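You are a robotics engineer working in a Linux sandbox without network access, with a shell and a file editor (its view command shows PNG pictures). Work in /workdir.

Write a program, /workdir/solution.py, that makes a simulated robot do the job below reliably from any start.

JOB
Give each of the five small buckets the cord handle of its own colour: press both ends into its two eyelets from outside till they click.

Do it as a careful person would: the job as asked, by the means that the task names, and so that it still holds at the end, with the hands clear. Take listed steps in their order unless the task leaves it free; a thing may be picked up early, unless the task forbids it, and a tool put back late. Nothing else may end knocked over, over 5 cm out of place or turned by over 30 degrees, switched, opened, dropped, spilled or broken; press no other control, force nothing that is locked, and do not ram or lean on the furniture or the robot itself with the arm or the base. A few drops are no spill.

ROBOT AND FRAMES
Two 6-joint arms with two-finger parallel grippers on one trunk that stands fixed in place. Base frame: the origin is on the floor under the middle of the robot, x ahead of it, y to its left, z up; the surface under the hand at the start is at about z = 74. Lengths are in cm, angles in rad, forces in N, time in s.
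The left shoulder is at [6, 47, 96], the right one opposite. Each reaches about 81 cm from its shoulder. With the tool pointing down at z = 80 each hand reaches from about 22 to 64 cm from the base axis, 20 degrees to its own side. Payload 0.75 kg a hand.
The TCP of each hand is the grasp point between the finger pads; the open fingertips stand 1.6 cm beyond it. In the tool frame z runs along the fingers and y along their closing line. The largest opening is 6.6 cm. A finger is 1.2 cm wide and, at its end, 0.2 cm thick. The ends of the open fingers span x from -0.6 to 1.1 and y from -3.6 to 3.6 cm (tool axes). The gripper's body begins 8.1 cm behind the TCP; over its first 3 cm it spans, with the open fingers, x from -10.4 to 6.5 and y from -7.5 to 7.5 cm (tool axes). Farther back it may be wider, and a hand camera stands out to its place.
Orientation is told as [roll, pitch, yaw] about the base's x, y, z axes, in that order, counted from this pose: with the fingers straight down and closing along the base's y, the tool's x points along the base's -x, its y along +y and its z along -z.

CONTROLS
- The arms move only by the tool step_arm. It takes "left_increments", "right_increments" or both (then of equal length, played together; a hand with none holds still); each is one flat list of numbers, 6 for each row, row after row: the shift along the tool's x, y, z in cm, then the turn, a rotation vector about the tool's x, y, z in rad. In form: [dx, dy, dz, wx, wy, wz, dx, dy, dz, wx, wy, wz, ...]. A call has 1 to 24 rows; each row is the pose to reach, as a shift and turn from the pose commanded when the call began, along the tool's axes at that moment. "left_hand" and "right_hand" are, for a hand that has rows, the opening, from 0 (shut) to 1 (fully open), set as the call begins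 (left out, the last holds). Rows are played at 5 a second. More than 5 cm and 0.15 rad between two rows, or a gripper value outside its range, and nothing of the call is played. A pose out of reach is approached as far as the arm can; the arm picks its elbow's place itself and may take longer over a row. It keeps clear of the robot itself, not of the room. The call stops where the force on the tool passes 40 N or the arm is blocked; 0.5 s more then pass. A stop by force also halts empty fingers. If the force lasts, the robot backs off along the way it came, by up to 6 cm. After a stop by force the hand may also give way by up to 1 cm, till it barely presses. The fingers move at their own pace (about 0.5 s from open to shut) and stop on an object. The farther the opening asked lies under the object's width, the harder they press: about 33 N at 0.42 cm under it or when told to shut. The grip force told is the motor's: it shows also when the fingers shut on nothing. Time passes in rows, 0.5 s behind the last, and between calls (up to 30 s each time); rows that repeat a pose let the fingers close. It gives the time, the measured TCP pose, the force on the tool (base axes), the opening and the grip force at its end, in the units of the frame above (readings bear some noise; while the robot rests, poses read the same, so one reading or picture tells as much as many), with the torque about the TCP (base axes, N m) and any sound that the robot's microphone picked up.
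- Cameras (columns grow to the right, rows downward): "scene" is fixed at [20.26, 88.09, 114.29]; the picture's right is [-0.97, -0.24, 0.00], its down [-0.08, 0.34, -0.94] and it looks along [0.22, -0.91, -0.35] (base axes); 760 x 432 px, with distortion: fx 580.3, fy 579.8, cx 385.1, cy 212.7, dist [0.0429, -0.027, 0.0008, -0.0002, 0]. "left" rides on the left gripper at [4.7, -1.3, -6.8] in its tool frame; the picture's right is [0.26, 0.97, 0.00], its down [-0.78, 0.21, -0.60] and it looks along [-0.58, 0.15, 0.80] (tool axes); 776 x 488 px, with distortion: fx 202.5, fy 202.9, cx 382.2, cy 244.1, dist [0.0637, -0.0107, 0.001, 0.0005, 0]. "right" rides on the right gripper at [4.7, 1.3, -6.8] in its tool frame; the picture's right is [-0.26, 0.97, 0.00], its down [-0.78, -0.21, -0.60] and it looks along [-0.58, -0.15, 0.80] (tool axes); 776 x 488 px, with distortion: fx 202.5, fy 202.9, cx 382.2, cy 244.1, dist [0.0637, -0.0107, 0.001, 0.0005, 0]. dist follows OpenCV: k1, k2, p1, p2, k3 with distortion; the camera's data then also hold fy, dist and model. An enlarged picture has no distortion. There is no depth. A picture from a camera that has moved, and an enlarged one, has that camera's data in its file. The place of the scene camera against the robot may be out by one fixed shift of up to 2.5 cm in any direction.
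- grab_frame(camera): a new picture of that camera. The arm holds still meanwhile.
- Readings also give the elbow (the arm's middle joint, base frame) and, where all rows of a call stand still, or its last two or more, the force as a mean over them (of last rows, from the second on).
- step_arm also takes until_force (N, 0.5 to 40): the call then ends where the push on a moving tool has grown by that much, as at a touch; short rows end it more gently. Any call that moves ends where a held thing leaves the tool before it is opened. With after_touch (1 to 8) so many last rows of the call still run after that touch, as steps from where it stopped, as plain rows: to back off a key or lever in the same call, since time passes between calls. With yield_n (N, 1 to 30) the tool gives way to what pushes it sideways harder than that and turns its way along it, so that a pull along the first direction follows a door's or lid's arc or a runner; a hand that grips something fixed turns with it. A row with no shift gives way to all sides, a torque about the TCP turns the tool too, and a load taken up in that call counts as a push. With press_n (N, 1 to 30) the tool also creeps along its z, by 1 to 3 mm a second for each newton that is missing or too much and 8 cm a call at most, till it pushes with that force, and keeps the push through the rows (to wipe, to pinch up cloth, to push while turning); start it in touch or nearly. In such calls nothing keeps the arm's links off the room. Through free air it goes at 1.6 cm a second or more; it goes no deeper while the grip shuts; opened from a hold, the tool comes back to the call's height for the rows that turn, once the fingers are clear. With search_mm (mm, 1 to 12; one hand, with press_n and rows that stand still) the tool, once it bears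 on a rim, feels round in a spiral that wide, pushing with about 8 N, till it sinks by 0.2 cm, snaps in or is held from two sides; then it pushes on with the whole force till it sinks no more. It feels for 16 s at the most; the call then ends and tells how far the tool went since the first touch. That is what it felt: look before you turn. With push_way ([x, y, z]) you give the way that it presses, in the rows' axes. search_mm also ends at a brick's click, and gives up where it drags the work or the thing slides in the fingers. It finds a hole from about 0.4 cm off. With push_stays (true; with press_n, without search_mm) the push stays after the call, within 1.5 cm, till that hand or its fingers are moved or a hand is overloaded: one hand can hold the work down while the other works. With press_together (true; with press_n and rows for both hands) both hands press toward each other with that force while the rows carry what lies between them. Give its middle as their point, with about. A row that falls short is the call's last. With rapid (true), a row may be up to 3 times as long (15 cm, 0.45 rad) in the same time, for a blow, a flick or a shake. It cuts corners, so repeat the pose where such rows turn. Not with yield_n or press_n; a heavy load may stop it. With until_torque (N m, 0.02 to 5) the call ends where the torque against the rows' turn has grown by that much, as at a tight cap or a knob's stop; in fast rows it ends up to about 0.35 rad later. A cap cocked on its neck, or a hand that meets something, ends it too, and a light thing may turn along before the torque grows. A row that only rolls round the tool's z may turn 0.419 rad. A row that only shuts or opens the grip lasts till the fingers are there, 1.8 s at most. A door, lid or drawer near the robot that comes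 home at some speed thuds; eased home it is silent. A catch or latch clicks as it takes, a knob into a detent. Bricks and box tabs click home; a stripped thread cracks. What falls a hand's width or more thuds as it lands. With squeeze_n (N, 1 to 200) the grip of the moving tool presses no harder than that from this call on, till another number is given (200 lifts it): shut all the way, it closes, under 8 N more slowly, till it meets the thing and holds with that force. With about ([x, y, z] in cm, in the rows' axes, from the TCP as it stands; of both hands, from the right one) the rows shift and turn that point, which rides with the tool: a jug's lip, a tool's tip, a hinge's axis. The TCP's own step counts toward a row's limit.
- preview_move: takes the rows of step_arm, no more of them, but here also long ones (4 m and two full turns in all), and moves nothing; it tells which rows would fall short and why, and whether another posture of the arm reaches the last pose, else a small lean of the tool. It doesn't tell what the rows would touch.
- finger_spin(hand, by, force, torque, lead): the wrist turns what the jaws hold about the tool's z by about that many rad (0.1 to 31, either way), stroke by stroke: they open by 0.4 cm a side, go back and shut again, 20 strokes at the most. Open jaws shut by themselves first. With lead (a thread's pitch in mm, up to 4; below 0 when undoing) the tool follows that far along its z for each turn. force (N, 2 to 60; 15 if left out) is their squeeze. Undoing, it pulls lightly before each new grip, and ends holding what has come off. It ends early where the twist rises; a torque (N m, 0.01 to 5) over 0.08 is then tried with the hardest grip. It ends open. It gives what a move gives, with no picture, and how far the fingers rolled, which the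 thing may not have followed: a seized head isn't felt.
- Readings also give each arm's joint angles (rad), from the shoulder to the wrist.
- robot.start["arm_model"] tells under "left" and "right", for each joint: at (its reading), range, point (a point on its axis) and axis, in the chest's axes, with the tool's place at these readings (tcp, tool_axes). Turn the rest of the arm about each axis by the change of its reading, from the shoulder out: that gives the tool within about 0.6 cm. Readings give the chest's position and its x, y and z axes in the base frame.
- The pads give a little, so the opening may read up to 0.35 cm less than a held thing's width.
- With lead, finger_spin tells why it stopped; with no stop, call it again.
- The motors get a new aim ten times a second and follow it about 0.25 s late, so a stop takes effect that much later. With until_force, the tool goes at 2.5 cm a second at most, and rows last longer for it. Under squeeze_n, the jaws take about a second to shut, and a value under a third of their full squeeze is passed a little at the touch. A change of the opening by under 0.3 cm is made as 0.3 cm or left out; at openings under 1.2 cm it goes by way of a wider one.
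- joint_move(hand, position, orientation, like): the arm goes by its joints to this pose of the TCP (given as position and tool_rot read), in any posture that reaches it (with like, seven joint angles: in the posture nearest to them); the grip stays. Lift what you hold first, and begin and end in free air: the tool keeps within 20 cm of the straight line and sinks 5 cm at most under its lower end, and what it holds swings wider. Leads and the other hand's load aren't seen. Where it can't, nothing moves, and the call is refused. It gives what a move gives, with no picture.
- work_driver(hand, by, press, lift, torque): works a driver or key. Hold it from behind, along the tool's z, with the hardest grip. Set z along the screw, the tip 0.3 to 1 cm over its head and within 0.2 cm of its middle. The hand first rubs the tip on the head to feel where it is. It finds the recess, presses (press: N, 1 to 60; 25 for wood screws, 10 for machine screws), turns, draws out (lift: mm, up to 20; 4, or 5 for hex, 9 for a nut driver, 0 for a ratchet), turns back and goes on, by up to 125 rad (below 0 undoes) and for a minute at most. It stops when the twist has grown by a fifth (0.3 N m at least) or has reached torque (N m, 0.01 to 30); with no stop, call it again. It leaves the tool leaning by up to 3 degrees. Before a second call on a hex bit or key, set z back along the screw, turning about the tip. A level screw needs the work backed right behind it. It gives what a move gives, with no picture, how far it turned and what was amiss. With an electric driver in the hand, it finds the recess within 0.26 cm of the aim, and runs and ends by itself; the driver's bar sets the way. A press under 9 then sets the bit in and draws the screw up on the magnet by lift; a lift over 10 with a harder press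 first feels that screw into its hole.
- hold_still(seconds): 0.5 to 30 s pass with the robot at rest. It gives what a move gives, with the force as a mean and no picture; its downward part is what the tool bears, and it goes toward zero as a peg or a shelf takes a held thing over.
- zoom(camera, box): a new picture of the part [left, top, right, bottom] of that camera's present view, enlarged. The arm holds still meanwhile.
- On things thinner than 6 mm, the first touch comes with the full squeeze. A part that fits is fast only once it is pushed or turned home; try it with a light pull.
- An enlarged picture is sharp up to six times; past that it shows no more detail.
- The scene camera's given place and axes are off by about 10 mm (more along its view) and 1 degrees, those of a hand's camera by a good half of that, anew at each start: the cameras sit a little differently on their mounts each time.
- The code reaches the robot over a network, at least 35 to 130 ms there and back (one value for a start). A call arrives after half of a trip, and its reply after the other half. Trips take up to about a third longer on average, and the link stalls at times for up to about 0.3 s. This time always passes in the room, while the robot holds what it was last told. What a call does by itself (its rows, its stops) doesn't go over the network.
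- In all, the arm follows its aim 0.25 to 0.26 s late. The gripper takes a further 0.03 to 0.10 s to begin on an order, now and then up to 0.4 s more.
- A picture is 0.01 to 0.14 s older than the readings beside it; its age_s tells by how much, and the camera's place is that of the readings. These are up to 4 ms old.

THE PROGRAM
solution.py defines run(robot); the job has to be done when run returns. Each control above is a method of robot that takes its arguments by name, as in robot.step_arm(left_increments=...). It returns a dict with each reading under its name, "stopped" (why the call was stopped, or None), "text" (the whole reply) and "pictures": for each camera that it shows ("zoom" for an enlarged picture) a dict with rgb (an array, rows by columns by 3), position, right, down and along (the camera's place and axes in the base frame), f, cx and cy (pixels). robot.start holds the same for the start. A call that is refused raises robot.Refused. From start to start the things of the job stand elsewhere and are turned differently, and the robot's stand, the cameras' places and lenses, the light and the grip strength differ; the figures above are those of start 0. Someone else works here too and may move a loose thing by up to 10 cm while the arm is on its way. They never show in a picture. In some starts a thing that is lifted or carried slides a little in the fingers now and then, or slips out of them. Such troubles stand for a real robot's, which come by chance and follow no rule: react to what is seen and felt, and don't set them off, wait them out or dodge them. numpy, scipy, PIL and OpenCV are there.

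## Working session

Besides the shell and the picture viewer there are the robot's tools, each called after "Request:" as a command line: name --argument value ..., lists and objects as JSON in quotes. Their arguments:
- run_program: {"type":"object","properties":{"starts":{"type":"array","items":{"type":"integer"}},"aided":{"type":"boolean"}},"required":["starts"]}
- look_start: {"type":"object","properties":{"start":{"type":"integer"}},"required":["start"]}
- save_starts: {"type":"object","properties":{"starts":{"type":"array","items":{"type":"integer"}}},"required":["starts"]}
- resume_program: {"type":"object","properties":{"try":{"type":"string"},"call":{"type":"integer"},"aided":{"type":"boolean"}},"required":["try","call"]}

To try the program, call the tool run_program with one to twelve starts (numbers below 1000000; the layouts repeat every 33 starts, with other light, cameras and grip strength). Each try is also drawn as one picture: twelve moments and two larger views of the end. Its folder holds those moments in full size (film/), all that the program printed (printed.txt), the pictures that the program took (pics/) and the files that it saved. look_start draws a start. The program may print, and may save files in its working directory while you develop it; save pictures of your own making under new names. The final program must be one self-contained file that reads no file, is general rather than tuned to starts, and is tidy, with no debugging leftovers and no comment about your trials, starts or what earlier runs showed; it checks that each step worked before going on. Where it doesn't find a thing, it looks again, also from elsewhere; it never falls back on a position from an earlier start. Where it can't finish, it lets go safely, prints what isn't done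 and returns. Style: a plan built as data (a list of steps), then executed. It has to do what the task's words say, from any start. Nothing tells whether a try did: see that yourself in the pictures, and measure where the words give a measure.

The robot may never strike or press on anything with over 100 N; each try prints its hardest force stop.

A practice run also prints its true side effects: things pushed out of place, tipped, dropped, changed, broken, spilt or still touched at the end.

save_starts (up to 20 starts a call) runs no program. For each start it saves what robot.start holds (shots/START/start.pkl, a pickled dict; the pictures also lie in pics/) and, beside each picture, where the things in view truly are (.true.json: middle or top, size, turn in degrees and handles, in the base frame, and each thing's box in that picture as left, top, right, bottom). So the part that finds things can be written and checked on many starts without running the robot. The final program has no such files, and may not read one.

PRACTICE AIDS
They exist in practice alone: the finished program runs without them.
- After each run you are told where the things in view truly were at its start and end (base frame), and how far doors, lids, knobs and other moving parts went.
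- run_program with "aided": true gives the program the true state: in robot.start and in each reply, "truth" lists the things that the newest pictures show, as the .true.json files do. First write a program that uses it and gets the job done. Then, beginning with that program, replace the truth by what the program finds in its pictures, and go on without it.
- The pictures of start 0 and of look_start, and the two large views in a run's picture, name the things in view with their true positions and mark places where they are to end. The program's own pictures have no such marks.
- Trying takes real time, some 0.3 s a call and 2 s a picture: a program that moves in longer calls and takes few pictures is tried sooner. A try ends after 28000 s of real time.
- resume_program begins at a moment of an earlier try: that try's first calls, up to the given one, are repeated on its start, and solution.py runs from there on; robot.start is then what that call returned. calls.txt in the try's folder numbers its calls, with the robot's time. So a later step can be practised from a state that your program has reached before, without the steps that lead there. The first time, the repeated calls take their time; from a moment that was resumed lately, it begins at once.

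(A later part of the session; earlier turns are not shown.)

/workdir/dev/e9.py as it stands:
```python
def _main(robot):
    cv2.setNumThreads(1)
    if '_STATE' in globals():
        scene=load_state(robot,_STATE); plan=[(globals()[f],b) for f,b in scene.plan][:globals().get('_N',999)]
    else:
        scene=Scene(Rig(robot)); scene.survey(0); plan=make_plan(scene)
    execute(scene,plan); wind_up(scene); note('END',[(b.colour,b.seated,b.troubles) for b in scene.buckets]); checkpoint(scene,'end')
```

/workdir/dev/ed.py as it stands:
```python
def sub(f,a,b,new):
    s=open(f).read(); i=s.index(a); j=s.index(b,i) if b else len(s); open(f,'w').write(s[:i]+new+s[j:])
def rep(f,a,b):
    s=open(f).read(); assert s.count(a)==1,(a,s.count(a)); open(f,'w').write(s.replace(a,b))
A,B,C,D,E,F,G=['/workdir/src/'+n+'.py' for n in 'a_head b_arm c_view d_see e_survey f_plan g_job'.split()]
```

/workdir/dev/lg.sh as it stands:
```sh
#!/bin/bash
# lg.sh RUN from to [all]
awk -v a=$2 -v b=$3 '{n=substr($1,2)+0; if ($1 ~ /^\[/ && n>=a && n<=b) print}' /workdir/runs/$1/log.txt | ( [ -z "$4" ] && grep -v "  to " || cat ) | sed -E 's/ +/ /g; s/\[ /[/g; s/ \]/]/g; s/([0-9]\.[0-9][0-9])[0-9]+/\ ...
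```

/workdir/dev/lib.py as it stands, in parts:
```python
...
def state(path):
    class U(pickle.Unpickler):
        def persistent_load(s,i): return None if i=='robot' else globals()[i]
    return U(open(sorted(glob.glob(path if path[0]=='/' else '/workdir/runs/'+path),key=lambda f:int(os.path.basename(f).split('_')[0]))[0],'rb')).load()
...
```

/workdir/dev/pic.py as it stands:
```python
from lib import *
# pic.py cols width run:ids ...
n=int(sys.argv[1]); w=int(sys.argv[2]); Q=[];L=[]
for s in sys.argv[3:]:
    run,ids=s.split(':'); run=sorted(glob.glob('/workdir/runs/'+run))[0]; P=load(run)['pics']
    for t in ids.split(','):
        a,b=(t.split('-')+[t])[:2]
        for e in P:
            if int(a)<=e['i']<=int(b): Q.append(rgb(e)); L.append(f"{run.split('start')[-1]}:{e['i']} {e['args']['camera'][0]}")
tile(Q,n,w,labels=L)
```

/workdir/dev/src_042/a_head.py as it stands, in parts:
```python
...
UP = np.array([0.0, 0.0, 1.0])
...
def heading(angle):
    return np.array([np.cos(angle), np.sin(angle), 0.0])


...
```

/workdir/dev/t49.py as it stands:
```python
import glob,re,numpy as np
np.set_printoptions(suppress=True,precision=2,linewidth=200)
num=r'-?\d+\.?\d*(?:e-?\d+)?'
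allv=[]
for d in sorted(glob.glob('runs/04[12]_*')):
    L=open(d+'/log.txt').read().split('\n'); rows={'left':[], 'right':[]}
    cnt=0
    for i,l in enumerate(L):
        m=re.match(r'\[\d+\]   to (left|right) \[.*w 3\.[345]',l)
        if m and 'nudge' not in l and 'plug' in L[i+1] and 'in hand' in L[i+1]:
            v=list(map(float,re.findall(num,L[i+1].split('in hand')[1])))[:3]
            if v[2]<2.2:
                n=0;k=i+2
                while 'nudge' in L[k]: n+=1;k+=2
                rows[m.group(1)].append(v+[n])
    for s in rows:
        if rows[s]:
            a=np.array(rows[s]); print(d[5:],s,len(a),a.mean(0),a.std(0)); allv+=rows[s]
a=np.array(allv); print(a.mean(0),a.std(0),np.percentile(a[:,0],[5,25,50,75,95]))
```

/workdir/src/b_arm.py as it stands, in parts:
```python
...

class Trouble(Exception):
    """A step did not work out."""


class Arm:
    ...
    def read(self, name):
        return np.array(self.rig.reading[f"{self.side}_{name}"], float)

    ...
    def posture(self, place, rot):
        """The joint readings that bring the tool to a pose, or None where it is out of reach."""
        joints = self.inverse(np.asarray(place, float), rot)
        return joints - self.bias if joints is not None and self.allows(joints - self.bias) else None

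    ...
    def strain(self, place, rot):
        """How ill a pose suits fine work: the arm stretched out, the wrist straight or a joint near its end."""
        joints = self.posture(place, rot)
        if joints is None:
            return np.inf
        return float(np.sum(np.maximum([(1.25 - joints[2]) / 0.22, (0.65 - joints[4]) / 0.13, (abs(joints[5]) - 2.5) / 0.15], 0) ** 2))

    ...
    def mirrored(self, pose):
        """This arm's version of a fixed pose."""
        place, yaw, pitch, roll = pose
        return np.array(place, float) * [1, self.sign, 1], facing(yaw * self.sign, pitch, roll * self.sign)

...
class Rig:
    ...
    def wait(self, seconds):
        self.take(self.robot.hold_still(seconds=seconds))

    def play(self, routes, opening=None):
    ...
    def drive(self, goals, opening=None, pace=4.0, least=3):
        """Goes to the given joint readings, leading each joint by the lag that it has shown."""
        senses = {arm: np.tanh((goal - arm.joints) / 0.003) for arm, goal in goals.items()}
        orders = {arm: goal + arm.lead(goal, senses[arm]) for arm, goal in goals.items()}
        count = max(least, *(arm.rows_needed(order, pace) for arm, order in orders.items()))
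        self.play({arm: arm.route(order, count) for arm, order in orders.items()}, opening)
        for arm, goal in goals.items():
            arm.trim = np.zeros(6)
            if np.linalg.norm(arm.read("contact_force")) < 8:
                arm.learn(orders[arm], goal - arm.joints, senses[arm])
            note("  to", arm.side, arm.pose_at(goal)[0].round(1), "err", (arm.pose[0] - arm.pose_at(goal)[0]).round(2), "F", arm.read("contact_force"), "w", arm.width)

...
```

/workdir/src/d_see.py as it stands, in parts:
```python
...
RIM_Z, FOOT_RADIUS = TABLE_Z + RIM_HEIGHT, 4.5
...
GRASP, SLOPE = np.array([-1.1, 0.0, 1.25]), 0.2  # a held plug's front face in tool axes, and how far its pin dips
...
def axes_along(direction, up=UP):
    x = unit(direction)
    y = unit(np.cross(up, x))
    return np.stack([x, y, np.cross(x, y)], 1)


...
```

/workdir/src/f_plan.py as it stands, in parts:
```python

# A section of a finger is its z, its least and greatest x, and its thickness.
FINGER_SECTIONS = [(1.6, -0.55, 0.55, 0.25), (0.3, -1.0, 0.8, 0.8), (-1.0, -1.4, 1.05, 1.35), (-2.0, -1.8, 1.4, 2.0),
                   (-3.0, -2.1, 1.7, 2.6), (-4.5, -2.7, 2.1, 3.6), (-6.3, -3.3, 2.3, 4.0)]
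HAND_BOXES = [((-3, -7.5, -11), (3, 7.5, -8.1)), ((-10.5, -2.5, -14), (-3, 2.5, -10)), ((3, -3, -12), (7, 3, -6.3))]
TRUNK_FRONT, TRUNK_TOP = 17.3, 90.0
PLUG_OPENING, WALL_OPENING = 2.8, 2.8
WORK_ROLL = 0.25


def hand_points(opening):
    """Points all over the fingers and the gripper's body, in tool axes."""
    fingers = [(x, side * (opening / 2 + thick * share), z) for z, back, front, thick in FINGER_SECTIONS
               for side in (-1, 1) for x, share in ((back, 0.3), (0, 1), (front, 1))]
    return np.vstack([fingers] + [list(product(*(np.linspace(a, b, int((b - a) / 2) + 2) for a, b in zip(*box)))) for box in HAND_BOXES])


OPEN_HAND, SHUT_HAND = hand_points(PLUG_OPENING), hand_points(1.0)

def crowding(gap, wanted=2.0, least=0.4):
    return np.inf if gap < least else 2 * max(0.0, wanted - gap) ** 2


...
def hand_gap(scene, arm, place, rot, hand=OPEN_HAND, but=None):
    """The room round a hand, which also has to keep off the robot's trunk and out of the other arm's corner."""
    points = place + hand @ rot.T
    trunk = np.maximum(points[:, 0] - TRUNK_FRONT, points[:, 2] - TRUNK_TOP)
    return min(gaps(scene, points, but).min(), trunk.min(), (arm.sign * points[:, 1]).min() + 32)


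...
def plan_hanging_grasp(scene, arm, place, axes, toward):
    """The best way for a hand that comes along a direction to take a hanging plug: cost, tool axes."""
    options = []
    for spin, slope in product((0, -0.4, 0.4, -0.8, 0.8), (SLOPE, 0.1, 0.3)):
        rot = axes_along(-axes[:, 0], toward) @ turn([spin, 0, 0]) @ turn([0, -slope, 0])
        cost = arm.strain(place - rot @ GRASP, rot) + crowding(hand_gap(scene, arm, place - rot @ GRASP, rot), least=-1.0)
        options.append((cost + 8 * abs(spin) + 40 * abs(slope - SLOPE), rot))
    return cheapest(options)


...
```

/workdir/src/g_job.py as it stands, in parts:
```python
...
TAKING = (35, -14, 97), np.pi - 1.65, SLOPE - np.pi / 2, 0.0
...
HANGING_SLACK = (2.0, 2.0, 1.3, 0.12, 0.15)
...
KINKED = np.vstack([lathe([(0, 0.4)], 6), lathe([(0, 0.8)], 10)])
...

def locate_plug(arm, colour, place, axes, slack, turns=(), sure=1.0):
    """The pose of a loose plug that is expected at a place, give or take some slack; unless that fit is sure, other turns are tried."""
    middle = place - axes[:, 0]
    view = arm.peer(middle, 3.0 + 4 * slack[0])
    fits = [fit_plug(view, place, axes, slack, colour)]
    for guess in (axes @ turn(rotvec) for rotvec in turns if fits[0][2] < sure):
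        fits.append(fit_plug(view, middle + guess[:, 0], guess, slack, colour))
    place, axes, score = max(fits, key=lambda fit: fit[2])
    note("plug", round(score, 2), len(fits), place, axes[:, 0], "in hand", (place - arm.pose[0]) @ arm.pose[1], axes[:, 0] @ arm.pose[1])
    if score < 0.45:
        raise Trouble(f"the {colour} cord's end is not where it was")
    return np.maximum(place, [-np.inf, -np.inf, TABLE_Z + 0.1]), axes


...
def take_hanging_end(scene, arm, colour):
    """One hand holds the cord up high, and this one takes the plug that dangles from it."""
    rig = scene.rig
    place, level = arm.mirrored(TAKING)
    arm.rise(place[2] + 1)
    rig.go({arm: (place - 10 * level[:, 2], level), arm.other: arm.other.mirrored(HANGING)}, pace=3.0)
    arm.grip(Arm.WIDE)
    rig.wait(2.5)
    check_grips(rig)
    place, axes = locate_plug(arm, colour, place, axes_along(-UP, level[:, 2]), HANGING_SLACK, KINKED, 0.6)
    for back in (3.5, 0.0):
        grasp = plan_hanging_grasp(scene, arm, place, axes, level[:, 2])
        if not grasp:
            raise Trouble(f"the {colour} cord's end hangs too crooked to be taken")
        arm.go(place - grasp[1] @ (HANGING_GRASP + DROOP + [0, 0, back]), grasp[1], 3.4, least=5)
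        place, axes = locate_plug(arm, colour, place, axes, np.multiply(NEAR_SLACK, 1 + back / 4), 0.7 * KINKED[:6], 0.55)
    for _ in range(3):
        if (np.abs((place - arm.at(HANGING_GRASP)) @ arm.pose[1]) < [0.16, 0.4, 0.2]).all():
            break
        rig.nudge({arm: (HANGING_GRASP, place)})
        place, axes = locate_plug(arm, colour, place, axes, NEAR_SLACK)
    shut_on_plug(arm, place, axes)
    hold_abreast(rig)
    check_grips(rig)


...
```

```bash
cd /workdir/dev && python3 - <<'E'
from ed import *
s=open(F).read()
i=s.index('# A section of a finger'); j=s.index('TRUNK_FRONT, TRUNK_TOP =')
consts=s[i:j]; s=s[:i]+s[j:]
s=s.replace('PLUG_OPENING, WALL_OPENING = 2.8, 2.8\n','')
i=s.index('def hand_points('); j=s.index('def crowding(')
fn=s[i:j]; s=s[:i]+s[j:]; open(F,'w').write(s)
rep(B,'''

class Trouble(Exception):''',consts+'PLUG_OPENING, WALL_OPENING = 2.8, 2.8\n\n\n'+fn+'class Trouble(Exception):')
rep(B,'''        self.play({arm: arm.route(order, count) for arm, order in orders.items()}, opening)
        for arm, goal in goals.items():
            arm.trim = np.zeros(6)''','''        routes = {arm: arm.route(order, count) for arm, order in orders.items()}
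        for arm, route in routes.items():
            lowest = [place[2] + (OPEN_HAND @ rot[2]).min() for place, rot in [arm.aim] + route]
            if min(lowest) < min(lowest[0], lowest[-1], RIM_Z + 3) - 1.5:
                raise Trouble(f"the {arm.side} hand would sweep through the buckets")
        self.play(routes, opening)
        for arm, goal in goals.items():
            arm.trim = np.zeros(6)''')
rep(F,'''        cost = arm.strain(place - rot @ GRASP, rot) + crowding(hand_gap(scene, arm, place - rot @ GRASP, rot), least=-1.0)
        options.append((cost + 8 * abs(spin) + 40 * abs(slope - SLOPE), rot))
''','''        pose = place - rot @ GRASP, rot
        cost = arm.strain(*pose) + crowding(hand_gap(scene, arm, *pose), 3.0, 1.0)
        if np.isfinite(cost) and np.abs(arm.posture(*pose) - arm.joints).max() < 2.0:
            options.append((cost + 8 * abs(spin) + 40 * abs(slope - SLOPE), rot))
''')
rep(G,'''def locate_plug(arm, colour, place, axes, slack, turns=(), sure=1.0):''','''def locate_plug(arm, colour, place, axes, slack, turns=(), sure=1.0, least=0.45):''')
rep(G,'''    if score < 0.45:
        raise Trouble(f"the {colour} cord's end is not where it was")''','''    if score < least:
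        raise Trouble(f"the {colour} cord's end is not where it was")''')
rep(G,'''    place, axes = locate_plug(arm, colour, place, axes_along(-UP, level[:, 2]), HANGING_SLACK, KINKED, 0.6)
''','''    plumb = axes_along(-UP, level[:, 2])
    try:
        place, axes = locate_plug(arm, colour, place, plumb, HANGING_SLACK, least=0.62)
    except Trouble:  # it still swings, or it hangs crooked
        rig.wait(5.0)
        place, axes = locate_plug(arm, colour, place, plumb, HANGING_SLACK, KINKED, 0.6, least=0.5)
''')
E
cat > t53.py <<'E'
from lib import *
for run,name,side,place,ax in [('041_start147','367_purple_bring*','left',[34.66,-14.17,98.34],[-0.61,-0.27,-0.74]),('039_start145','*take_both*','left',[34.97,-13.44,98.7],[-0.34,0.3,-0.89]),('041_start156','*orange_recover*','right',[37.86,12.6,96.44],[-0.21,0.62,-0.75])]:
    S=state(run+'/'+name); a=getattr(S.rig,side); p,level=a.mirrored(TAKING)
    q=a.posture(p-10*level[:,2],level); type(a).joints=property(lambda s:q)
    g=plan_hanging_grasp(S,a,np.array(place),axes_along(ax,level[:,2]),level[:,2]); print(run,g and (g[0],hand_gap(S,a,place-g[1]@GRASP,g[1]),a.posture(place-g[1]@GRASP,g[1])-q))
    for tilt in (0.3,0.5,0.8):
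        r=[]
        for az in np.arange(12)*np.pi/6:
            ax=np.sin(tilt)*heading(az)-np.cos(tilt)*UP
            g=plan_hanging_grasp(S,a,p+ax*2+2*UP,axes_along(ax,level[:,2]),level[:,2]); r.append(g and round(g[0]))
        print(tilt,r)
E
python3 t53.py; ./lg.sh 041_start156 555 566
```

```text
041_start147 (0.0, np.float64(7.8208429351924345), array([ 0.182,  0.178, -0.172,  0.563, -0.113,  0.346]))
0.3 [0, 0, 0, 0, 0, 0, 0, 0, 0, 0, 0, 0]
0.5 [0, 1, 0, 2, 2, 0, 0, 0, 0, 0, 0, 0]
0.8 [0, 5, 2, 14, 13, 2, 0, 0, 0, 1, 3, 0]
039_start145 (1.008546577723251, np.float64(10.479864865216884), array([ 0.118,  0.221, -0.622, -0.712, -0.016,  1.183]))
0.3 [0, 0, 0, 0, 0, 0, 0, 0, 3, 4, 2, 0]
0.5 [0, 2, 1, 2, 2, 0, 0, 1, 7, 10, 7, 0]
0.8 [1, 7, 2, 14, 13, 2, 0, 0, None, None, 6, 0]
041_start156 (0.0, np.float64(5.730149540155884), array([ 0.135,  0.47 , -0.317,  0.823,  0.43 , -0.28 ]))
0.3 [0, 0, 0, 0, 0, 0, 0, 0, 0, 0, 0, 0]
0.5 [0, 0, 0, 0, 0, 0, 0, 0, 2, 2, 0, 1]
0.8 [0, 0, 3, 1, 0, 0, 0, 2, 13, 13, 2, 4]
[556] STATE orange_bring_bucket cpu 108 t 835.7
[560] plug 0.45 17 [37.85 12.60 96.44] [-0.21 0.62 -0.75] in hand [-0.89 2.53 8.51] [-0.61 -0.16 0.77]
[562] plug 0.3 7 [34.96 13.86 97.12] [-0.31 0.81 -0.47] in hand [-1.59 -2.93 5.82] [-0.85 -0.16 0.49]
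[562] TROUBLE orange bring_bucket the orange cord's end is not where it was
[562] STATE orange_recover cpu 124 t 859.4
```

```bash
cd /workdir/dev && python3 - <<'E'
from ed import *
rep(B,'''((3, -3, -12), (7, 3, -6.3))]
''','''((3, -3, -12), (7, 3, -6.3)),
              ((-3.5, -0.9, -23), (-2, 0.9, -16))]
''')
E
python3 t53.py | head -4; cd ..; dev/mk.sh dev/e9.py; sed -n 1,32p src/b_arm.py
```

```text
041_start147 (0.0, np.float64(7.8208429351924345), array([ 0.182,  0.178, -0.172,  0.563, -0.113,  0.346]))
0.3 [0, 0, 0, 0, 0, 0, 0, 0, 0, 0, 0, 0]
0.5 [0, 1, 0, 2, 2, 0, 0, 0, 0, 0, 0, 0]
0.8 [0, 5, 2, 14, 13, 2, 0, 0, 0, 1, 3, 0]


CLEAR_Z, HANGING_Z = 93.0, 121.0
# Fixed poses are the left hand's place, yaw, pitch and roll; the right hand mirrors them.
PARKED = (30, 42, 102), 0.0, 0.0, 0.0
WAITING = (35, 38, 125), np.pi / 2, -0.2, -0.8
# A section of a finger is its z, its least and greatest x, and its thickness.
FINGER_SECTIONS = [(1.6, -0.55, 0.55, 0.25), (0.3, -1.0, 0.8, 0.8), (-1.0, -1.4, 1.05, 1.35), (-2.0, -1.8, 1.4, 2.0),
                   (-3.0, -2.1, 1.7, 2.6), (-4.5, -2.7, 2.1, 3.6), (-6.3, -3.3, 2.3, 4.0)]
HAND_BOXES = [((-3, -7.5, -11), (3, 7.5, -8.1)), ((-10.5, -2.5, -14), (-3, 2.5, -10)), ((3, -3, -12), (7, 3, -6.3)),
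              ((-3.5, -0.9, -23), (-2, 0.9, -16))]
PLUG_OPENING, WALL_OPENING = 2.8, 2.8


def hand_points(opening):
    """Points all over the fingers and the gripper's body, in tool axes."""
    fingers = [(x, side * (opening / 2 + thick * share), z) for z, back, front, thick in FINGER_SECTIONS
               for side in (-1, 1) for x, share in ((back, 0.3), (0, 1), (front, 1))]
    return np.vstack([fingers] + [list(product(*(np.linspace(a, b, int((b - a) / 2) + 2) for a, b in zip(*box)))) for box in HAND_BOXES])


OPEN_HAND, SHUT_HAND = hand_points(PLUG_OPENING), hand_points(1.0)


class Trouble(Exception):
    """A step did not work out."""


class Arm:
    """One arm with its hand camera. Poses are true ones: the readings, corrected by `bias`."""

    JOINTS = [0, 1, 3, 4, 5, 6]
```

Request:
run_program --starts '[201,208,210,212,213,214,215,216,217,218,219,220]'

```text
start 201: the program ran to its end; ended at 1174 s after 777 calls; force stops 0; side effects: none; picture: runs/044_start201/film.png
truly, at the start (base frame, cm): cord handle middle [32.2, 7.9, 74.3]; cord end middle [29.6, 0.0, 74.6], turned -17.0 degrees; cord end middle [34.9, -0.8, 74.6], turned 10.0 degrees; cord handle middle [28.9, -21.4, 74.3]; cord end middle [28.1, -30.0, 74.6], turned 13.0 degrees; cord end middle [32.8, -29.1, 74.6], turned -172.0 degrees; cord handle middle [29.0, 16.0, 74.5]; cord end middle [29.6, 24.3, 74.6], turned -24.0 degrees; cord end middle [35.7, 16.6, 74.6], turned -140.0 degrees; cord handle middle [32.4, 51.0, 74.3]; cord end middle [30.0, 59.3, 74.6], turned 2.0 degrees; cord end middle [34.8, 59.3, 74.6], turned 178.0 degrees; cord handle middle [22.9, 7.9, 74.3]; cord end middle [24.7, 17.3, 74.6], turned -26.0 degrees; cord end middle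 [28.3, 13.4, 74.6], turned 160.0 degrees; small bucket middle [47.7, -4.1, 79.4], turned -73.0 degrees
truly, at the end (base frame, cm): cord handle middle [45.1, 49.6, 79.2]; cord end middle [51.8, 47.1, 83.2], turned -89.0 degrees; cord end middle [38.5, 46.8, 83.2], turned -88.0 degrees; cord handle middle [49.5, 25.6, 79.2]; cord end middle [56.5, 27.3, 83.2], turned -99.0 degrees; cord end middle [43.5, 29.5, 83.2], turned 81.0 degrees; cord handle middle [47.4, 10.2, 79.9]; cord end middle [40.3, 12.6, 83.2], turned -83.0 degrees; cord end middle [53.5, 14.3, 83.2], turned -83.0 degrees; cord handle middle [47.4, -1.1, 79.7]; cord end middle [54.5, -2.8, 83.2], turned 102.0 degrees; cord end middle [41.5, -5.5, 83.2], turned 102.0 degrees; cord handle middle [43.9, -24.3, 80.0]; cord end middle [38.4, -19.5, 83.4], turned -103.0 degrees; small bucket middle [45.2, 47.0, 79.4], turned -89.0 degrees; small bucket middle [50.0, 28.4, 79.4], turned -100.0 degrees
Setback with the black handle in take_both_ends: a move was cut short: stopped in row 5 (left hand): the arm was blocked; the commanded pose is now the measured one

start 208: the program ran to its end; ended at 1052 s after 711 calls; force stops 0; side effects: none; picture: runs/044_start208/film.png
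truly, at the start (base frame, cm): cord handle middle [33.2, -12.1, 74.2]; cord end middle [35.0, -20.5, 74.7], turned 34.0 degrees; cord end middle [39.6, -18.4, 74.6], turned 27.0 degrees; cord handle middle [38.6, -18.7, 74.7]; cord end middle [32.0, -16.7, 74.6], turned -72.0 degrees; cord end middle [40.2, -27.5, 74.6], turned 13.0 degrees; cord handle middle [50.8, 8.0, 74.2]; cord end middle [52.2, 14.7, 74.6], turned 2.0 degrees; cord end middle [57.0, 14.9, 74.6], turned 152.0 degrees; cord handle middle [35.8, 28.3, 74.3]; cord end middle [34.4, 36.9, 74.6], turned -5.0 degrees; cord end middle [39.2, 36.3, 74.6], turned 170.0 degrees; cord handle middle [36.5, -3.5, 74.3]; cord end middle [33.5, 4.6, 74.6], turned 8.0 degrees; cord end middle [38.3, 5.0, 74.6], turned -179.0 degrees; small bucket middle [55.6, -11.7, 79.4], turned -89.0 degrees
truly, at the end (base frame, cm): cord handle middle [49.3, 42.0, 79.3]; cord end middle [46.8, 35.2, 83.2], turned -45.0 degrees; cord end middle [56.0, 44.7, 83.2], turned -44.0 degrees; cord handle middle [58.9, 21.3, 79.5]; cord end middle [52.6, 24.8, 83.2], turned -95.0 degrees; cord handle middle [57.3, -0.5, 80.4]; cord end middle [50.0, 2.1, 83.2], turned -83.0 degrees; cord end middle [63.2, 3.8, 83.2], turned -83.0 degrees; cord handle middle [56.5, -9.0, 79.4]; cord end middle [62.9, -12.4, 83.3], turned -95.0 degrees; cord end middle [49.7, -11.4, 83.3], turned 85.0 degrees; cord handle middle [59.4, -26.0, 79.9]; cord end middle [66.3, -28.6, 83.2], turned 96.0 degrees; cord end middle [53.1, -30.0, 83.2], turned 96.0 degrees; small bucket middle [51.4, 39.9, 79.4], turned -44.0 degrees; small bucket middle [59.7, -29.3, 79.4], turned -84.0 degrees

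start 210: the program ran to its end; ended at 1138 s after 741 calls; force stops 0; side effects: none; picture: runs/044_start210/film.png
truly, at the start (base frame, cm): cord handle middle [40.0, -14.6, 74.3]; cord end middle [35.7, -22.1, 74.6], turned -12.0 degrees; cord end middle [40.4, -23.3, 74.6], turned 164.0 degrees; cord handle middle [37.5, -39.6, 74.3]; cord end middle [37.4, -48.3, 74.6], turned 17.0 degrees; cord end middle [42.0, -47.1, 74.6], turned -167.0 degrees; cord handle middle [36.5, 3.5, 74.3]; cord end middle [32.1, 10.0, 74.6], turned 32.0 degrees; cord end middle [36.2, 12.6, 74.6], turned -148.0 degrees; cord handle middle [27.8, 27.4, 74.3]; cord end middle [25.1, 35.7, 74.6], turned 5.0 degrees; cord end middle [29.9, 35.9, 74.6], turned -180.0 degrees; cord handle middle [24.0, -10.9, 74.3]; cord end middle [21.7, -2.4, 74.6], turned 1.0 degrees; cord end middle [26.5, -2.5, 74.6], turned 177.0 degrees; small bucket middle [46.8, -35.3, 79.4], turned -80.0 degrees
truly, at the end (base frame, cm): cord handle middle [41.1, 33.6, 79.7]; cord end middle [36.6, 27.7, 83.2], turned -61.0 degrees; cord end middle [48.5, 33.8, 83.2], turned -62.0 degrees; cord handle middle [51.2, 12.9, 79.4]; cord end middle [46.6, 18.5, 83.2], turned 62.0 degrees; cord handle middle [46.7, 0.3, 79.5]; cord end middle [53.6, -2.3, 83.2], turned 89.0 degrees; cord end middle [40.3, -2.0, 83.2], turned 89.0 degrees; cord handle middle [54.6, -14.7, 79.2]; cord end middle [61.4, -17.0, 83.2], turned 95.0 degrees; cord end middle [48.2, -18.0, 83.2], turned 94.0 degrees; cord handle middle [46.8, -32.5, 79.4]; cord end middle [40.7, -36.0, 83.3], turned 98.0 degrees; cord end middle [53.8, -33.9, 83.4], turned 102.0 degrees; small bucket middle [42.5, 30.8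, 79.4], turned -63.0 degrees; small bucket middle [47.3, -34.8, 79.5], turned -81.0 degrees
Setback with the orange handle in take_both_ends: a move was cut short: stopped in row 8 (left hand): the held thing left the tool; the commanded pose is now the measured one
Setback with the orange handle in press_ends_in: the plug has shifted in the right hand
Setback with the orange handle in press_ends_in: the plug has shifted in the right hand

start 212: the program ran to its end; ended at 1030 s after 673 calls; force stops 0; side effects: none; picture: runs/044_start212/film.png
truly, at the start (base frame, cm): cord handle middle [43.3, -11.7, 74.3]; cord end middle [40.0, -19.8, 74.6], turned -6.0 degrees; cord end middle [44.8, -20.3, 74.6], turned -6.0 degrees; cord handle middle [33.7, -19.3, 74.3]; cord end middle [35.1, -27.8, 74.6], turned 27.0 degrees; cord end middle [39.5, -25.8, 74.6], turned -157.0 degrees; cord handle middle [38.4, 10.9, 74.3]; cord end middle [40.1, 16.4, 74.6], turned 12.0 degrees; cord end middle [44.9, 17.4, 74.6], turned 141.0 degrees; cord handle middle [31.0, 38.1, 74.3]; cord end middle [27.7, 46.1, 74.6], turned 9.0 degrees; cord end middle [32.5, 46.6, 74.6], turned -176.0 degrees; cord handle middle [43.1, 0.0, 74.3]; cord end middle [37.9, 7.0, 74.6], turned -165.0 degrees; cord end middle [42.6, 8.7, 74.6], turned -160.0 degrees; small bucket middle [54.0, -12.6, 79.4], turned -94.0 degrees
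truly, at the end (base frame, cm): cord handle middle [50.5, 35.2, 79.6]; cord end middle [57.6, 37.0, 83.2], turned 79.0 degrees; cord end middle [44.6, 39.4, 83.2], turned 79.0 degrees; cord handle middle [55.4, 18.0, 79.2]; cord end middle [62.3, 20.2, 83.2], turned 85.0 degrees; cord end middle [49.0, 21.5, 83.2], turned 85.0 degrees; cord handle middle [53.3, 3.4, 80.5]; cord end middle [60.2, 2.0, 83.2], turned -87.0 degrees; cord end middle [47.2, -0.7, 83.2], turned 102.0 degrees; cord handle middle [54.9, -9.9, 79.3]; cord end middle [47.8, -11.3, 83.3], turned 80.0 degrees; cord end middle [60.9, -13.7, 83.2], turned 80.0 degrees; cord handle middle [50.4, -35.5, 79.4]; cord end middle [47.1, -29.2, 83.7], turned -141.0 degrees; cord end middle [57.3, -37.7, 83.1], turned -134.0 degrees; small bucket middle [51.1, 38.2, 79.4], turned -101.0 degrees

start 213: the program ran to its end; ended at 1095 s after 723 calls; force stops 0; side effects: none; picture: runs/044_start213/film.png
truly, at the start (base frame, cm): cord handle middle [42.6, 0.4, 74.3]; cord end middle [36.7, -5.9, 74.6], turned -27.0 degrees; cord end middle [40.8, -8.1, 74.6], turned 152.0 degrees; cord handle middle [38.5, -37.7, 74.3]; cord end middle [38.1, -46.4, 74.6], turned 16.0 degrees; cord end middle [42.8, -45.3, 74.6], turned -169.0 degrees; cord handle middle [36.0, 14.2, 74.3]; cord end middle [38.8, 22.5, 74.6], turned -32.0 degrees; cord end middle [42.8, 19.7, 74.6], turned 143.0 degrees; cord handle middle [33.5, 43.3, 74.3]; cord end middle [37.0, 51.3, 74.6], turned -38.0 degrees; cord end middle [40.7, 48.2, 74.6], turned 138.0 degrees; cord handle middle [35.5, -4.1, 74.5]; cord end middle [37.1, -1.0, 74.6], turned 19.0 degrees; cord end middle [41.4, 1.0, 74.6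], turned -160.0 degrees; small bucket middle [54.5, 22.1, 79.4], turned -103.0 degrees
truly, at the end (base frame, cm): cord handle middle [50.2, 40.9, 79.1]; cord end middle [57.1, 39.6, 83.2], turned -79.0 degrees; cord end middle [44.1, 37.2, 83.2], turned -89.0 degrees; cord handle middle [53.9, 19.1, 79.4]; cord end middle [61.0, 20.4, 83.2], turned 76.0 degrees; cord end middle [48.1, 23.4, 83.2], turned 77.0 degrees; cord handle middle [53.9, 7.5, 79.3]; cord end middle [60.4, 4.5, 83.2], turned 89.0 degrees; cord end middle [47.2, 4.8, 83.2], turned 89.0 degrees; cord handle middle [59.6, -10.7, 79.5]; cord end middle [66.5, -13.2, 83.2], turned 95.0 degrees; cord end middle [53.3, -14.3, 83.2], turned 95.0 degrees; cord handle middle [51.7, -33.8, 80.8]; cord end middle [45.2, -29.3, 83.2], turned -102.0 degrees; small bucket middle [50.6, 38.4, 79.4], turned -79.0 degrees; small bucket middle [51.7, -30.7, 79.4], turned -102.0 degrees

start 214: the program ran to its end; ended at 1017 s after 682 calls; force stops 0; side effects: none; picture: runs/044_start214/film.png
truly, at the start (base frame, cm): cord handle middle [29.3, -10.8, 74.3]; cord end middle [26.8, -19.2, 74.6], turned 2.0 degrees; cord end middle [31.6, -19.2, 74.6], turned 177.0 degrees; cord handle middle [26.2, -29.1, 74.2]; cord end middle [28.1, -37.6, 74.6], turned -151.0 degrees; cord end middle [32.3, -35.3, 74.6], turned -151.0 degrees; cord handle middle [33.9, 12.2, 74.3]; cord end middle [32.1, 20.7, 74.6], turned -2.0 degrees; cord end middle [36.9, 20.4, 74.6], turned 174.0 degrees; cord handle middle [34.2, 34.9, 74.3]; cord end middle [29.1, 42.0, 74.6], turned 22.0 degrees; cord end middle [33.6, 43.6, 74.6], turned -162.0 degrees; cord handle middle [40.1, -7.8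, 74.3]; cord end middle [34.7, -0.9, 74.6], turned 25.0 degrees; cord end middle [39.1, 0.9, 74.6], turned -160.0 degrees; small bucket middle [50.0, -12.3, 79.4], turned -90.0 degrees
truly, at the end (base frame, cm): cord handle middle [64.5, 37.0, 79.5]; cord end middle [57.3, 37.8, 83.3], turned 106.0 degrees; cord end middle [70.1, 41.3, 83.6], turned 107.0 degrees; cord handle middle [53.6, 16.9, 79.4]; cord end middle [60.6, 19.0, 83.2], turned 83.0 degrees; cord end middle [47.4, 20.6, 83.2], turned 83.0 degrees; cord handle middle [52.2, 5.2, 79.1]; cord end middle [45.4, 3.1, 83.2], turned 87.0 degrees; cord end middle [58.7, 2.4, 83.2], turned 88.0 degrees; cord handle middle [51.1, -10.4, 79.3]; cord end middle [44.2, -12.0, 83.2], turned 81.0 degrees; cord end middle [57.3, -13.9, 83.4], turned -96.0 degrees; cord handle middle [44.8, -35.5, 79.2]; cord end middle [51.3, -38.2, 83.2], turned -135.0 degrees; small bucket middle [46.6, -33.5, 79.4], turned -135.0 degrees; small bucket middle [54.0, 19.8, 79.4], turned -97.0 degrees

start 215: the program ran to its end; ended at 1049 s after 692 calls; force stops 0; side effects: none; picture: runs/044_start215/film.png
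truly, at the start (base frame, cm): cord handle middle [39.5, -10.1, 74.3]; cord end middle [34.0, -16.8, 74.6], turned -21.0 degrees; cord end middle [38.3, -18.7, 74.6], turned 155.0 degrees; cord handle middle [35.8, -34.7, 74.3]; cord end middle [35.9, -43.4, 74.6], turned 18.0 degrees; cord handle middle [42.5, 10.0, 74.3]; cord end middle [39.6, 17.0, 74.6], turned 27.0 degrees; cord end middle [43.9, 19.1, 74.6], turned -158.0 degrees; cord handle middle [35.4, 35.2, 74.3]; cord end middle [29.2, 41.3, 74.6], turned 32.0 degrees; cord end middle [33.4, 43.7, 74.6], turned -152.0 degrees; cord handle middle [25.7, 7.9, 74.1]; cord end middle [28.6, 16.1, 74.6], turned -36.0 degrees; cord end middle [32.4, 13.3, 74.6], turned -36.0 degrees; small bucket middle [51.5, 3.0, 79.4], turned -86.0 degrees; small bucket middle [56.4, -13.3, 79.4], turned -65.0 degrees
truly, at the end (base frame, cm): cord handle middle [44.6, 41.3, 79.4]; cord end middle [39.9, 35.7, 83.2], turned -64.0 degrees; cord end middle [51.8, 41.6, 83.2], turned -64.0 degrees; cord handle middle [56.0, 25.6, 79.3]; cord end middle [49.9, 21.8, 83.2], turned 99.0 degrees; cord end middle [63.0, 23.7, 83.2], turned -81.0 degrees; cord handle middle [51.5, 5.7, 79.5]; cord end middle [58.3, 4.0, 83.2], turned 99.0 degrees; cord end middle [45.2, 1.8, 83.2], turned 99.0 degrees; cord handle middle [55.9, -10.6, 79.2]; cord end middle [63.1, -10.8, 83.2], turned 112.0 degrees; cord end middle [50.7, -15.6, 83.2], turned 111.0 degrees; cord handle middle [44.7, -31.2, 79.3]; cord end middle [51.8, -30.7, 83.1], turned -107.0 degrees; cord end middle [39.1, -27.0, 83.6], turned -111.0 degrees; small bucket middle [45.9, 38.7, 79.4], turned -64.0 degrees

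start 216: the program ran to its end; ended at 1221 s after 822 calls; force stops 0; side effects: none; picture: runs/044_start216/film.png
truly, at the start (base frame, cm): cord handle middle [39.6, 4.3, 74.3]; cord end middle [34.3, -2.4, 74.6], turned 158.0 degrees; cord end middle [38.9, -4.5, 74.6], turned 151.0 degrees; cord handle middle [36.5, -26.2, 74.3]; cord end middle [33.3, -34.3, 74.6], turned -3.0 degrees; cord end middle [38.1, -34.8, 74.6], turned 173.0 degrees; cord handle middle [36.2, 17.6, 74.3]; cord end middle [37.4, 26.2, 74.6], turned 156.0 degrees; cord end middle [41.8, 24.3, 74.6], turned 156.0 degrees; cord handle middle [38.5, 40.8, 74.3]; cord end middle [34.7, 48.7, 74.6], turned 12.0 degrees; cord end middle [39.5, 49.5, 74.6], turned -173.0 degrees; cord handle middle [35.5, 9.2, 74.4]; cord end middle [34.5, 17.9, 74.6], turned -9.0 degrees; cord end middle [39.4, 16.9, 74.6], turned 167.0 degrees; small bucket middle [59.4, 29.3, 79.4], turned -95.0 degrees
truly, at the end (base frame, cm): cord handle middle [56.9, 43.4, 79.2]; cord end middle [50.5, 46.6, 83.2], turned 85.0 degrees; cord end middle [63.7, 45.5, 83.2], turned 85.0 degrees; cord handle middle [58.9, 26.8, 79.3]; cord end middle [65.8, 28.9, 83.2], turned 83.0 degrees; cord end middle [52.6, 30.2, 83.2], turned 85.0 degrees; cord handle middle [58.2, 6.1, 79.5]; cord end middle [51.2, 7.2, 83.2], turned 102.0 degrees; cord handle middle [56.9, -5.7, 79.7]; cord end middle [63.9, -7.2, 83.8], turned 97.0 degrees; cord end middle [51.0, -10.2, 83.2], turned 101.0 degrees; cord handle middle [50.1, -31.1, 79.1]; cord end middle [57.4, -31.8, 83.2], turned -115.0 degrees; cord end middle [45.3, -26.2, 83.2], turned 64.0 degrees; small bucket middle [51.3, -29.0, 79.4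], turned -115.0 degrees; small bucket middle [57.1, 46.1, 79.4], turned -95.0 degrees

start 217: the program ran to its end; ended at 1212 s after 763 calls; force stops 0; side effects: none; picture: runs/044_start217/film.png
truly, at the start (base frame, cm): cord handle middle [34.5, 10.0, 74.3]; cord end middle [34.4, 1.3, 74.6], turned 14.0 degrees; cord end middle [38.8, 2.4, 74.6], turned -166.0 degrees; cord handle middle [32.2, -23.1, 74.3]; cord end middle [29.8, -31.4, 74.6], turned 2.0 degrees; cord end middle [34.6, -31.5, 74.6], turned 178.0 degrees; cord handle middle [29.0, 18.7, 74.3]; cord end middle [27.8, 27.3, 74.6], turned -6.0 degrees; cord end middle [32.6, 26.6, 74.6], turned 169.0 degrees; cord handle middle [37.1, 44.5, 74.3]; cord end middle [30.1, 49.7, 74.6], turned 40.0 degrees; cord end middle [33.9, 52.7, 74.6], turned -145.0 degrees; cord handle middle [26.4, 8.6, 74.2]; cord end middle [28.1, 17.2, 74.6], turned -27.0 degrees; cord end middle [32.5, 14.8, 74.6], turned 151.0 degrees; small bucket middle [51.6, -4.4, 79.4], turned -73.0 degrees
truly, at the end (base frame, cm): cord handle middle [61.0, 42.1, 79.5]; cord end middle [68.2, 42.8, 83.2], turned 71.0 degrees; cord end middle [55.7, 47.0, 83.2], turned 72.0 degrees; cord handle middle [52.3, 25.3, 79.2]; cord end middle [58.6, 29.0, 83.2], turned 96.0 degrees; cord end middle [45.4, 27.2, 83.2], turned 98.0 degrees; cord handle middle [52.6, 10.4, 79.2]; cord end middle [58.7, 14.3, 83.2], turned -80.0 degrees; cord end middle [45.6, 11.9, 83.2], turned -80.0 degrees; cord handle middle [51.7, -1.9, 79.1]; cord end middle [45.5, -5.4, 83.2], turned 100.0 degrees; cord end middle [58.6, -3.2, 83.2], turned -81.0 degrees; cord handle middle [56.2, -23.6, 79.1]; cord end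 middle [50.1, -19.8, 83.2], turned -101.0 degrees; small bucket middle [52.0, 28.1, 79.4], turned -82.0 degrees; small bucket middle [61.9, 44.9, 79.4], turned -109.0 degrees
Setback with the green handle in press_ends_in: an eyelet of the green bucket was not found

start 218: the program ran to its end; ended at 1138 s after 759 calls; force stops 0; side effects: none; picture: runs/044_start218/film.png
truly, at the start (base frame, cm): cord handle middle [35.9, -5.6, 74.3]; cord end middle [37.4, -14.2, 74.6], turned 28.0 degrees; cord end middle [41.7, -12.1, 74.6], turned -156.0 degrees; cord handle middle [42.8, -38.7, 74.3]; cord end middle [43.2, -45.8, 74.6], turned -5.0 degrees; cord end middle [47.9, -46.4, 74.6], turned 172.0 degrees; cord handle middle [46.2, 18.9, 74.3]; cord end middle [41.9, 25.5, 74.6], turned 33.0 degrees; cord end middle [46.0, 28.0, 74.6], turned -151.0 degrees; cord handle middle [38.7, 30.5, 74.3]; cord end middle [36.9, 39.0, 74.6], turned -2.0 degrees; cord end middle [41.7, 38.6, 74.6], turned 173.0 degrees; cord handle middle [45.0, -7.4, 74.3]; cord end middle [39.6, -0.6, 74.6], turned 24.0 degrees; cord end middle [44.1, 1.2, 74.6], turned -160.0 degrees; small bucket middle [56.2, 16.9, 79.4], turned -98.0 degrees
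truly, at the end (base frame, cm): cord handle middle [65.2, 30.9, 79.1]; cord end middle [71.9, 33.9, 83.2], turned -82.0 degrees; cord end middle [58.6, 33.9, 83.2], turned 89.0 degrees; cord handle middle [56.6, 14.0, 79.9]; cord end middle [63.0, 16.6, 83.2], turned -91.0 degrees; cord end middle [49.7, 16.9, 83.2], turned 88.0 degrees; cord handle middle [57.3, 1.0, 79.3]; cord end middle [63.7, -2.1, 83.2], turned 88.0 degrees; cord end middle [50.4, -1.5, 83.2], turned 87.0 degrees; cord handle middle [60.3, -15.0, 79.3]; cord end middle [66.8, -18.2, 83.2], turned 89.0 degrees; cord end middle [53.5, -17.4, 83.2], turned 86.0 degrees; cord handle middle [48.6, -32.8, 79.3]; cord end middle [42.5, -36.4, 83.2], turned 98.0 degrees; cord end middle [55.6, -34.5, 83.2], turned 99.0 degrees; small bucket middle [49.1, -35.4, 79.4], turned -82.0 degrees

start 219: the program ran to its end; ended at 1169 s after 782 calls; force stops 0; side effects: none; picture: runs/044_start219/film.png
truly, at the start (base frame, cm): cord handle middle [36.1, -6.1, 74.3]; cord end middle [33.3, -14.3, 74.6], turned -1.0 degrees; cord end middle [38.0, -14.6, 74.6], turned 175.0 degrees; cord handle middle [24.7, -22.1, 74.3]; cord end middle [25.8, -30.7, 74.6], turned 25.0 degrees; cord end middle [30.2, -28.8, 74.6], turned -159.0 degrees; cord handle middle [29.6, 14.5, 74.3]; cord end middle [22.0, 19.8, 74.6], turned 20.0 degrees; cord end middle [26.6, 21.1, 74.6], turned -166.0 degrees; cord handle middle [26.8, 40.9, 74.3]; cord end middle [28.4, 49.4, 74.6], turned -24.0 degrees; cord end middle [32.7, 47.3, 74.6], turned 151.0 degrees; cord handle middle [27.9, 2.4, 74.3]; cord end middle [24.6, 10.5, 74.6], turned 9.0 degrees; cord end middle [29.4, 11.0, 74.6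], turned 172.0 degrees; small bucket middle [48.1, 20.0, 79.4], turned -83.0 degrees
truly, at the end (base frame, cm): cord handle middle [36.8, 35.8, 79.3]; cord end middle [30.7, 32.0, 83.2], turned -87.0 degrees; cord end middle [43.8, 34.1, 83.2], turned -81.0 degrees; cord handle middle [47.7, 21.8, 79.1]; cord end middle [41.9, 17.7, 83.2], turned -74.0 degrees; cord handle middle [46.5, 6.0, 79.3]; cord end middle [40.1, 2.2, 83.2], turned 98.0 degrees; cord end middle [53.3, 4.2, 83.2], turned 98.0 degrees; cord handle middle [49.6, -10.8, 79.4]; cord end middle [55.5, -14.9, 83.2], turned 82.0 degrees; cord end middle [42.5, -12.4, 83.2], turned 80.0 degrees; cord handle middle [57.1, -29.9, 79.4]; cord end middle [61.7, -35.5, 83.2], turned 64.0 degrees; cord end middle [49.8, -29.6, 83.2], turned 63.0 degrees; small bucket middle [37.2, 33.0, 79.4], turned -81.0 degrees; small bucket middle [55.8, -32.5, 79.4], turned -117.0 degrees
Setback with the orange handle in press_ends_in: the orange bucket has slid from its place

start 220: the program ran to its end; ended at 1023 s after 640 calls; force stops 0; side effects: none; picture: runs/044_start220/film.png
truly, at the start (base frame, cm): cord handle middle [36.7, -8.9, 74.3]; cord end middle [32.6, -17.2, 74.6], turned 7.0 degrees; cord end middle [37.3, -16.6, 74.6], turned -174.0 degrees; cord handle middle [38.7, -43.1, 74.3]; cord end middle [41.8, -51.2, 74.6], turned 39.0 degrees; cord end middle [45.6, -48.3, 74.6], turned -145.0 degrees; cord handle middle [27.2, 4.8, 74.2]; cord end middle [30.5, 12.8, 74.6], turned -39.0 degrees; cord end middle [34.2, 9.8, 74.6], turned -39.0 degrees; cord handle middle [39.6, 36.4, 74.2]; cord end middle [41.2, 41.9, 74.6], turned 13.0 degrees; cord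 end middle [45.9, 42.9, 74.6], turned 172.0 degrees; cord handle middle [31.1, -11.1, 74.3]; cord end middle [29.8, -4.0, 74.6], turned 21.0 degrees; cord end middle [34.4, -2.4, 74.6], turned -177.0 degrees; small bucket middle [42.9, 30.8, 79.4], turned -89.0 degrees
truly, at the end (base frame, cm): cord handle middle [43.0, 29.5, 79.1]; cord end middle [49.5, 27.3, 83.2], turned -88.0 degrees; cord end middle [36.2, 26.8, 83.2], turned 93.0 degrees; cord handle middle [55.5, 17.4, 79.1]; cord end middle [62.5, 16.9, 83.2], turned -73.0 degrees; cord end middle [49.8, 12.9, 83.2], turned -73.0 degrees; cord handle middle [51.9, 0.1, 79.0]; cord end middle [45.5, -2.8, 83.2], turned 95.0 degrees; cord end middle [58.7, -1.7, 83.2], turned 95.0 degrees; cord handle middle [57.4, -16.0, 80.0]; cord end middle [50.5, -18.7, 83.2], turned 87.0 degrees; cord end middle [63.8, -19.4, 83.2], turned 88.0 degrees; cord handle middle [62.6, -31.6, 79.3]; cord end middle [55.8, -33.7, 83.2], turned 85.0 degrees; small bucket middle [42.8, 27.1, 79.4], turned -88.0 degrees; small bucket middle [62.4, -34.4, 79.4], turned -96.0 degrees
Setback with the yellow handle in take_both_ends: the yellow cord's end hangs too crooked to be taken
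```

```bash
cd /workdir; grep -n "TROUBLE\|thud" runs/044_*/log.txt | cut -c1-170; grep -B6 -A14 "too crooked" runs/044_start220/log.txt | cut -c1-200;  grep -B6 "blocked" runs/044_start201/log.txt | cut -c1-200; sed -i 's/04\[12\]_/044_/' dev/t49.py; python3 dev/t49.py | tail -1
```

```text
runs/044_start201/log.txt:216:[203] TROUBLE black take_both_ends Trouble('a move was cut short: stopped in row 5 (left hand): the arm was blocked; the commanded pose is n
runs/044_start210/log.txt:383:[343] TROUBLE orange take_both_ends Trouble('a move was cut short: stopped in row 8 (left hand): the held thing left the tool; the commanded
runs/044_start210/log.txt:463:[406] TROUBLE orange press_ends_in Trouble('the plug has shifted in the right hand')
runs/044_start210/log.txt:528:[459] TROUBLE orange press_ends_in Trouble('the plug has shifted in the right hand')
runs/044_start217/log.txt:132:[117] TROUBLE green press_ends_in Trouble('an eyelet of the green bucket was not found')
runs/044_start219/log.txt:650:[551] TROUBLE orange press_ends_in Trouble('the orange bucket has slid from its place')
runs/044_start220/log.txt:640:[559] TROUBLE yellow take_both_ends Trouble("the yellow cord's end hangs too crooked to be taken")
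[551] STATE yellow_take_both_ends cpu 142 t 868.4
[552]   to right [ 33.8 -10.   98. ] err [ 0.07  0.05 -0.11] F [ 0.2 -0.3 -2.6] w 6.55
[554]   to right [35.8  4.2 99. ] err [ 0.51 -0.27 -0.26] F [ 0.6 -0.1  1.5] w 6.55
[554]   to left [ 35.  17. 128.] err [-0.08  0.03  0.1 ] F [-0.4  3.5 -5.7] w 1.15
[557] plug 0.49 1 [36.767 10.192 97.461] [ 0.007  0.08  -0.997] in hand [0.242 0.927 6.281] [-0.958  0.018  0.286]
[559] plug 0.57 17 [38.811 14.512 97.22 ] [-0.077  0.706 -0.704] in hand [ 1.114  3.324 10.369] [-0.539 -0.025  0.842]
[559] TROUBLE yellow take_both_ends Trouble("the yellow cord's end hangs too crooked to be taken")
[559] STATE yellow_recover cpu 157 t 887.6
[561]   to right [ 30. -42. 102.] err [-0.2   0.06 -0.07] F [4.4 0.3 0.5] w 6.55
[562]   to left [ 35.  38. 125.] err [-0.17  0.02 -0.2 ] F [ 1.7 -0.4  3.6] w 1.15
[563]   to right [ 40.  -35.5 104.8] err [-0.37 -0.19  0.05] F [-3.6 -2.2 -1.3] w 6.55
[565]   to right [ 42.  -13.5 104.8] err [-0.02 -0.14  0.12] F [-3.2 -4.2 -2.5] w 6.55
[567]   to right [ 34.  -11.5 104.8] err [ 0.18  0.02 -0.08] F [-4.1 -4.1 -3.5] w 6.55
[569]   to right [ 34.  -41.5 104.8] err [-0.08  0.35 -0.06] F [3.5 0.4 1.7] w 6.55
[570] STATE yellow_make_room cpu 159 t 916.7
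[570] STATE yellow_pick_cord cpu 159 t 916.7
[570] STATE yellow_bring_bucket cpu 159 t 916.7
[570] ready? [35.745  0.279 84.55 ] -1.6929622841174292 0.0 6.0
[570] STATE yellow_take_both_ends cpu 159 t 916.7
[571]   to right [35.8  4.2 99. ] err [ 0.19  0.01 -0.05] F [-3.  -3.6 -0.1] w 6.55
[571]   to left [ 35.  17. 128.] err [-0.14  0.12  0.09] F [-1.2  2.8 -5. ] w 1.15
[195]   to right [ 35. -17. 128.] err [ 0.02 -0.05  0.07] F [-1.7 -3.6 -4.7] w 1.12
[198] plug 0.8 1 [ 35.23  -14.762  97.362] [ 0.043  0.053 -0.998] in hand [ 1.021  0.127 10.82 ] [-0.988 -0.043  0.148]
[199]   to left [ 35.5 -10.4  99.9] err [-0.08  0.03 -0.23] F [-3.5  3.6  0.5] w 3.39
[200] plug 0.76 1 [ 35.238 -14.108  97.353] [ 0.044  0.031 -0.999] in hand [-1.291 -0.05   4.169] [-0.975 -0.01   0.222]
[201]   to left [ 35.3 -13.1  99. ] err [-0.02  0.01 -0.22] F [-2.9  4.4  1.8] w 3.39
[202] plug 0.78 1 [ 35.262 -13.768  97.588] [ 0.039 -0.016 -0.999] in hand [-0.978 -0.028  0.91 ] [-0.968  0.001  0.251]
[203] TROUBLE black take_both_ends Trouble('a move was cut short: stopped in row 5 (left hand): the arm was blocked; the commanded pose is now the measured one')
[-1.13  0.01  1.11  0.56] [0.15 0.09 0.12 0.84] [-1.37 -1.24 -1.14 -1.03 -0.92]
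```

```bash
cd /workdir/dev && python3 pic.py 3 560 044_start220:557-559,573-575 041_start156:560-562 042_start158:513-515
```

```text
(no output)
```

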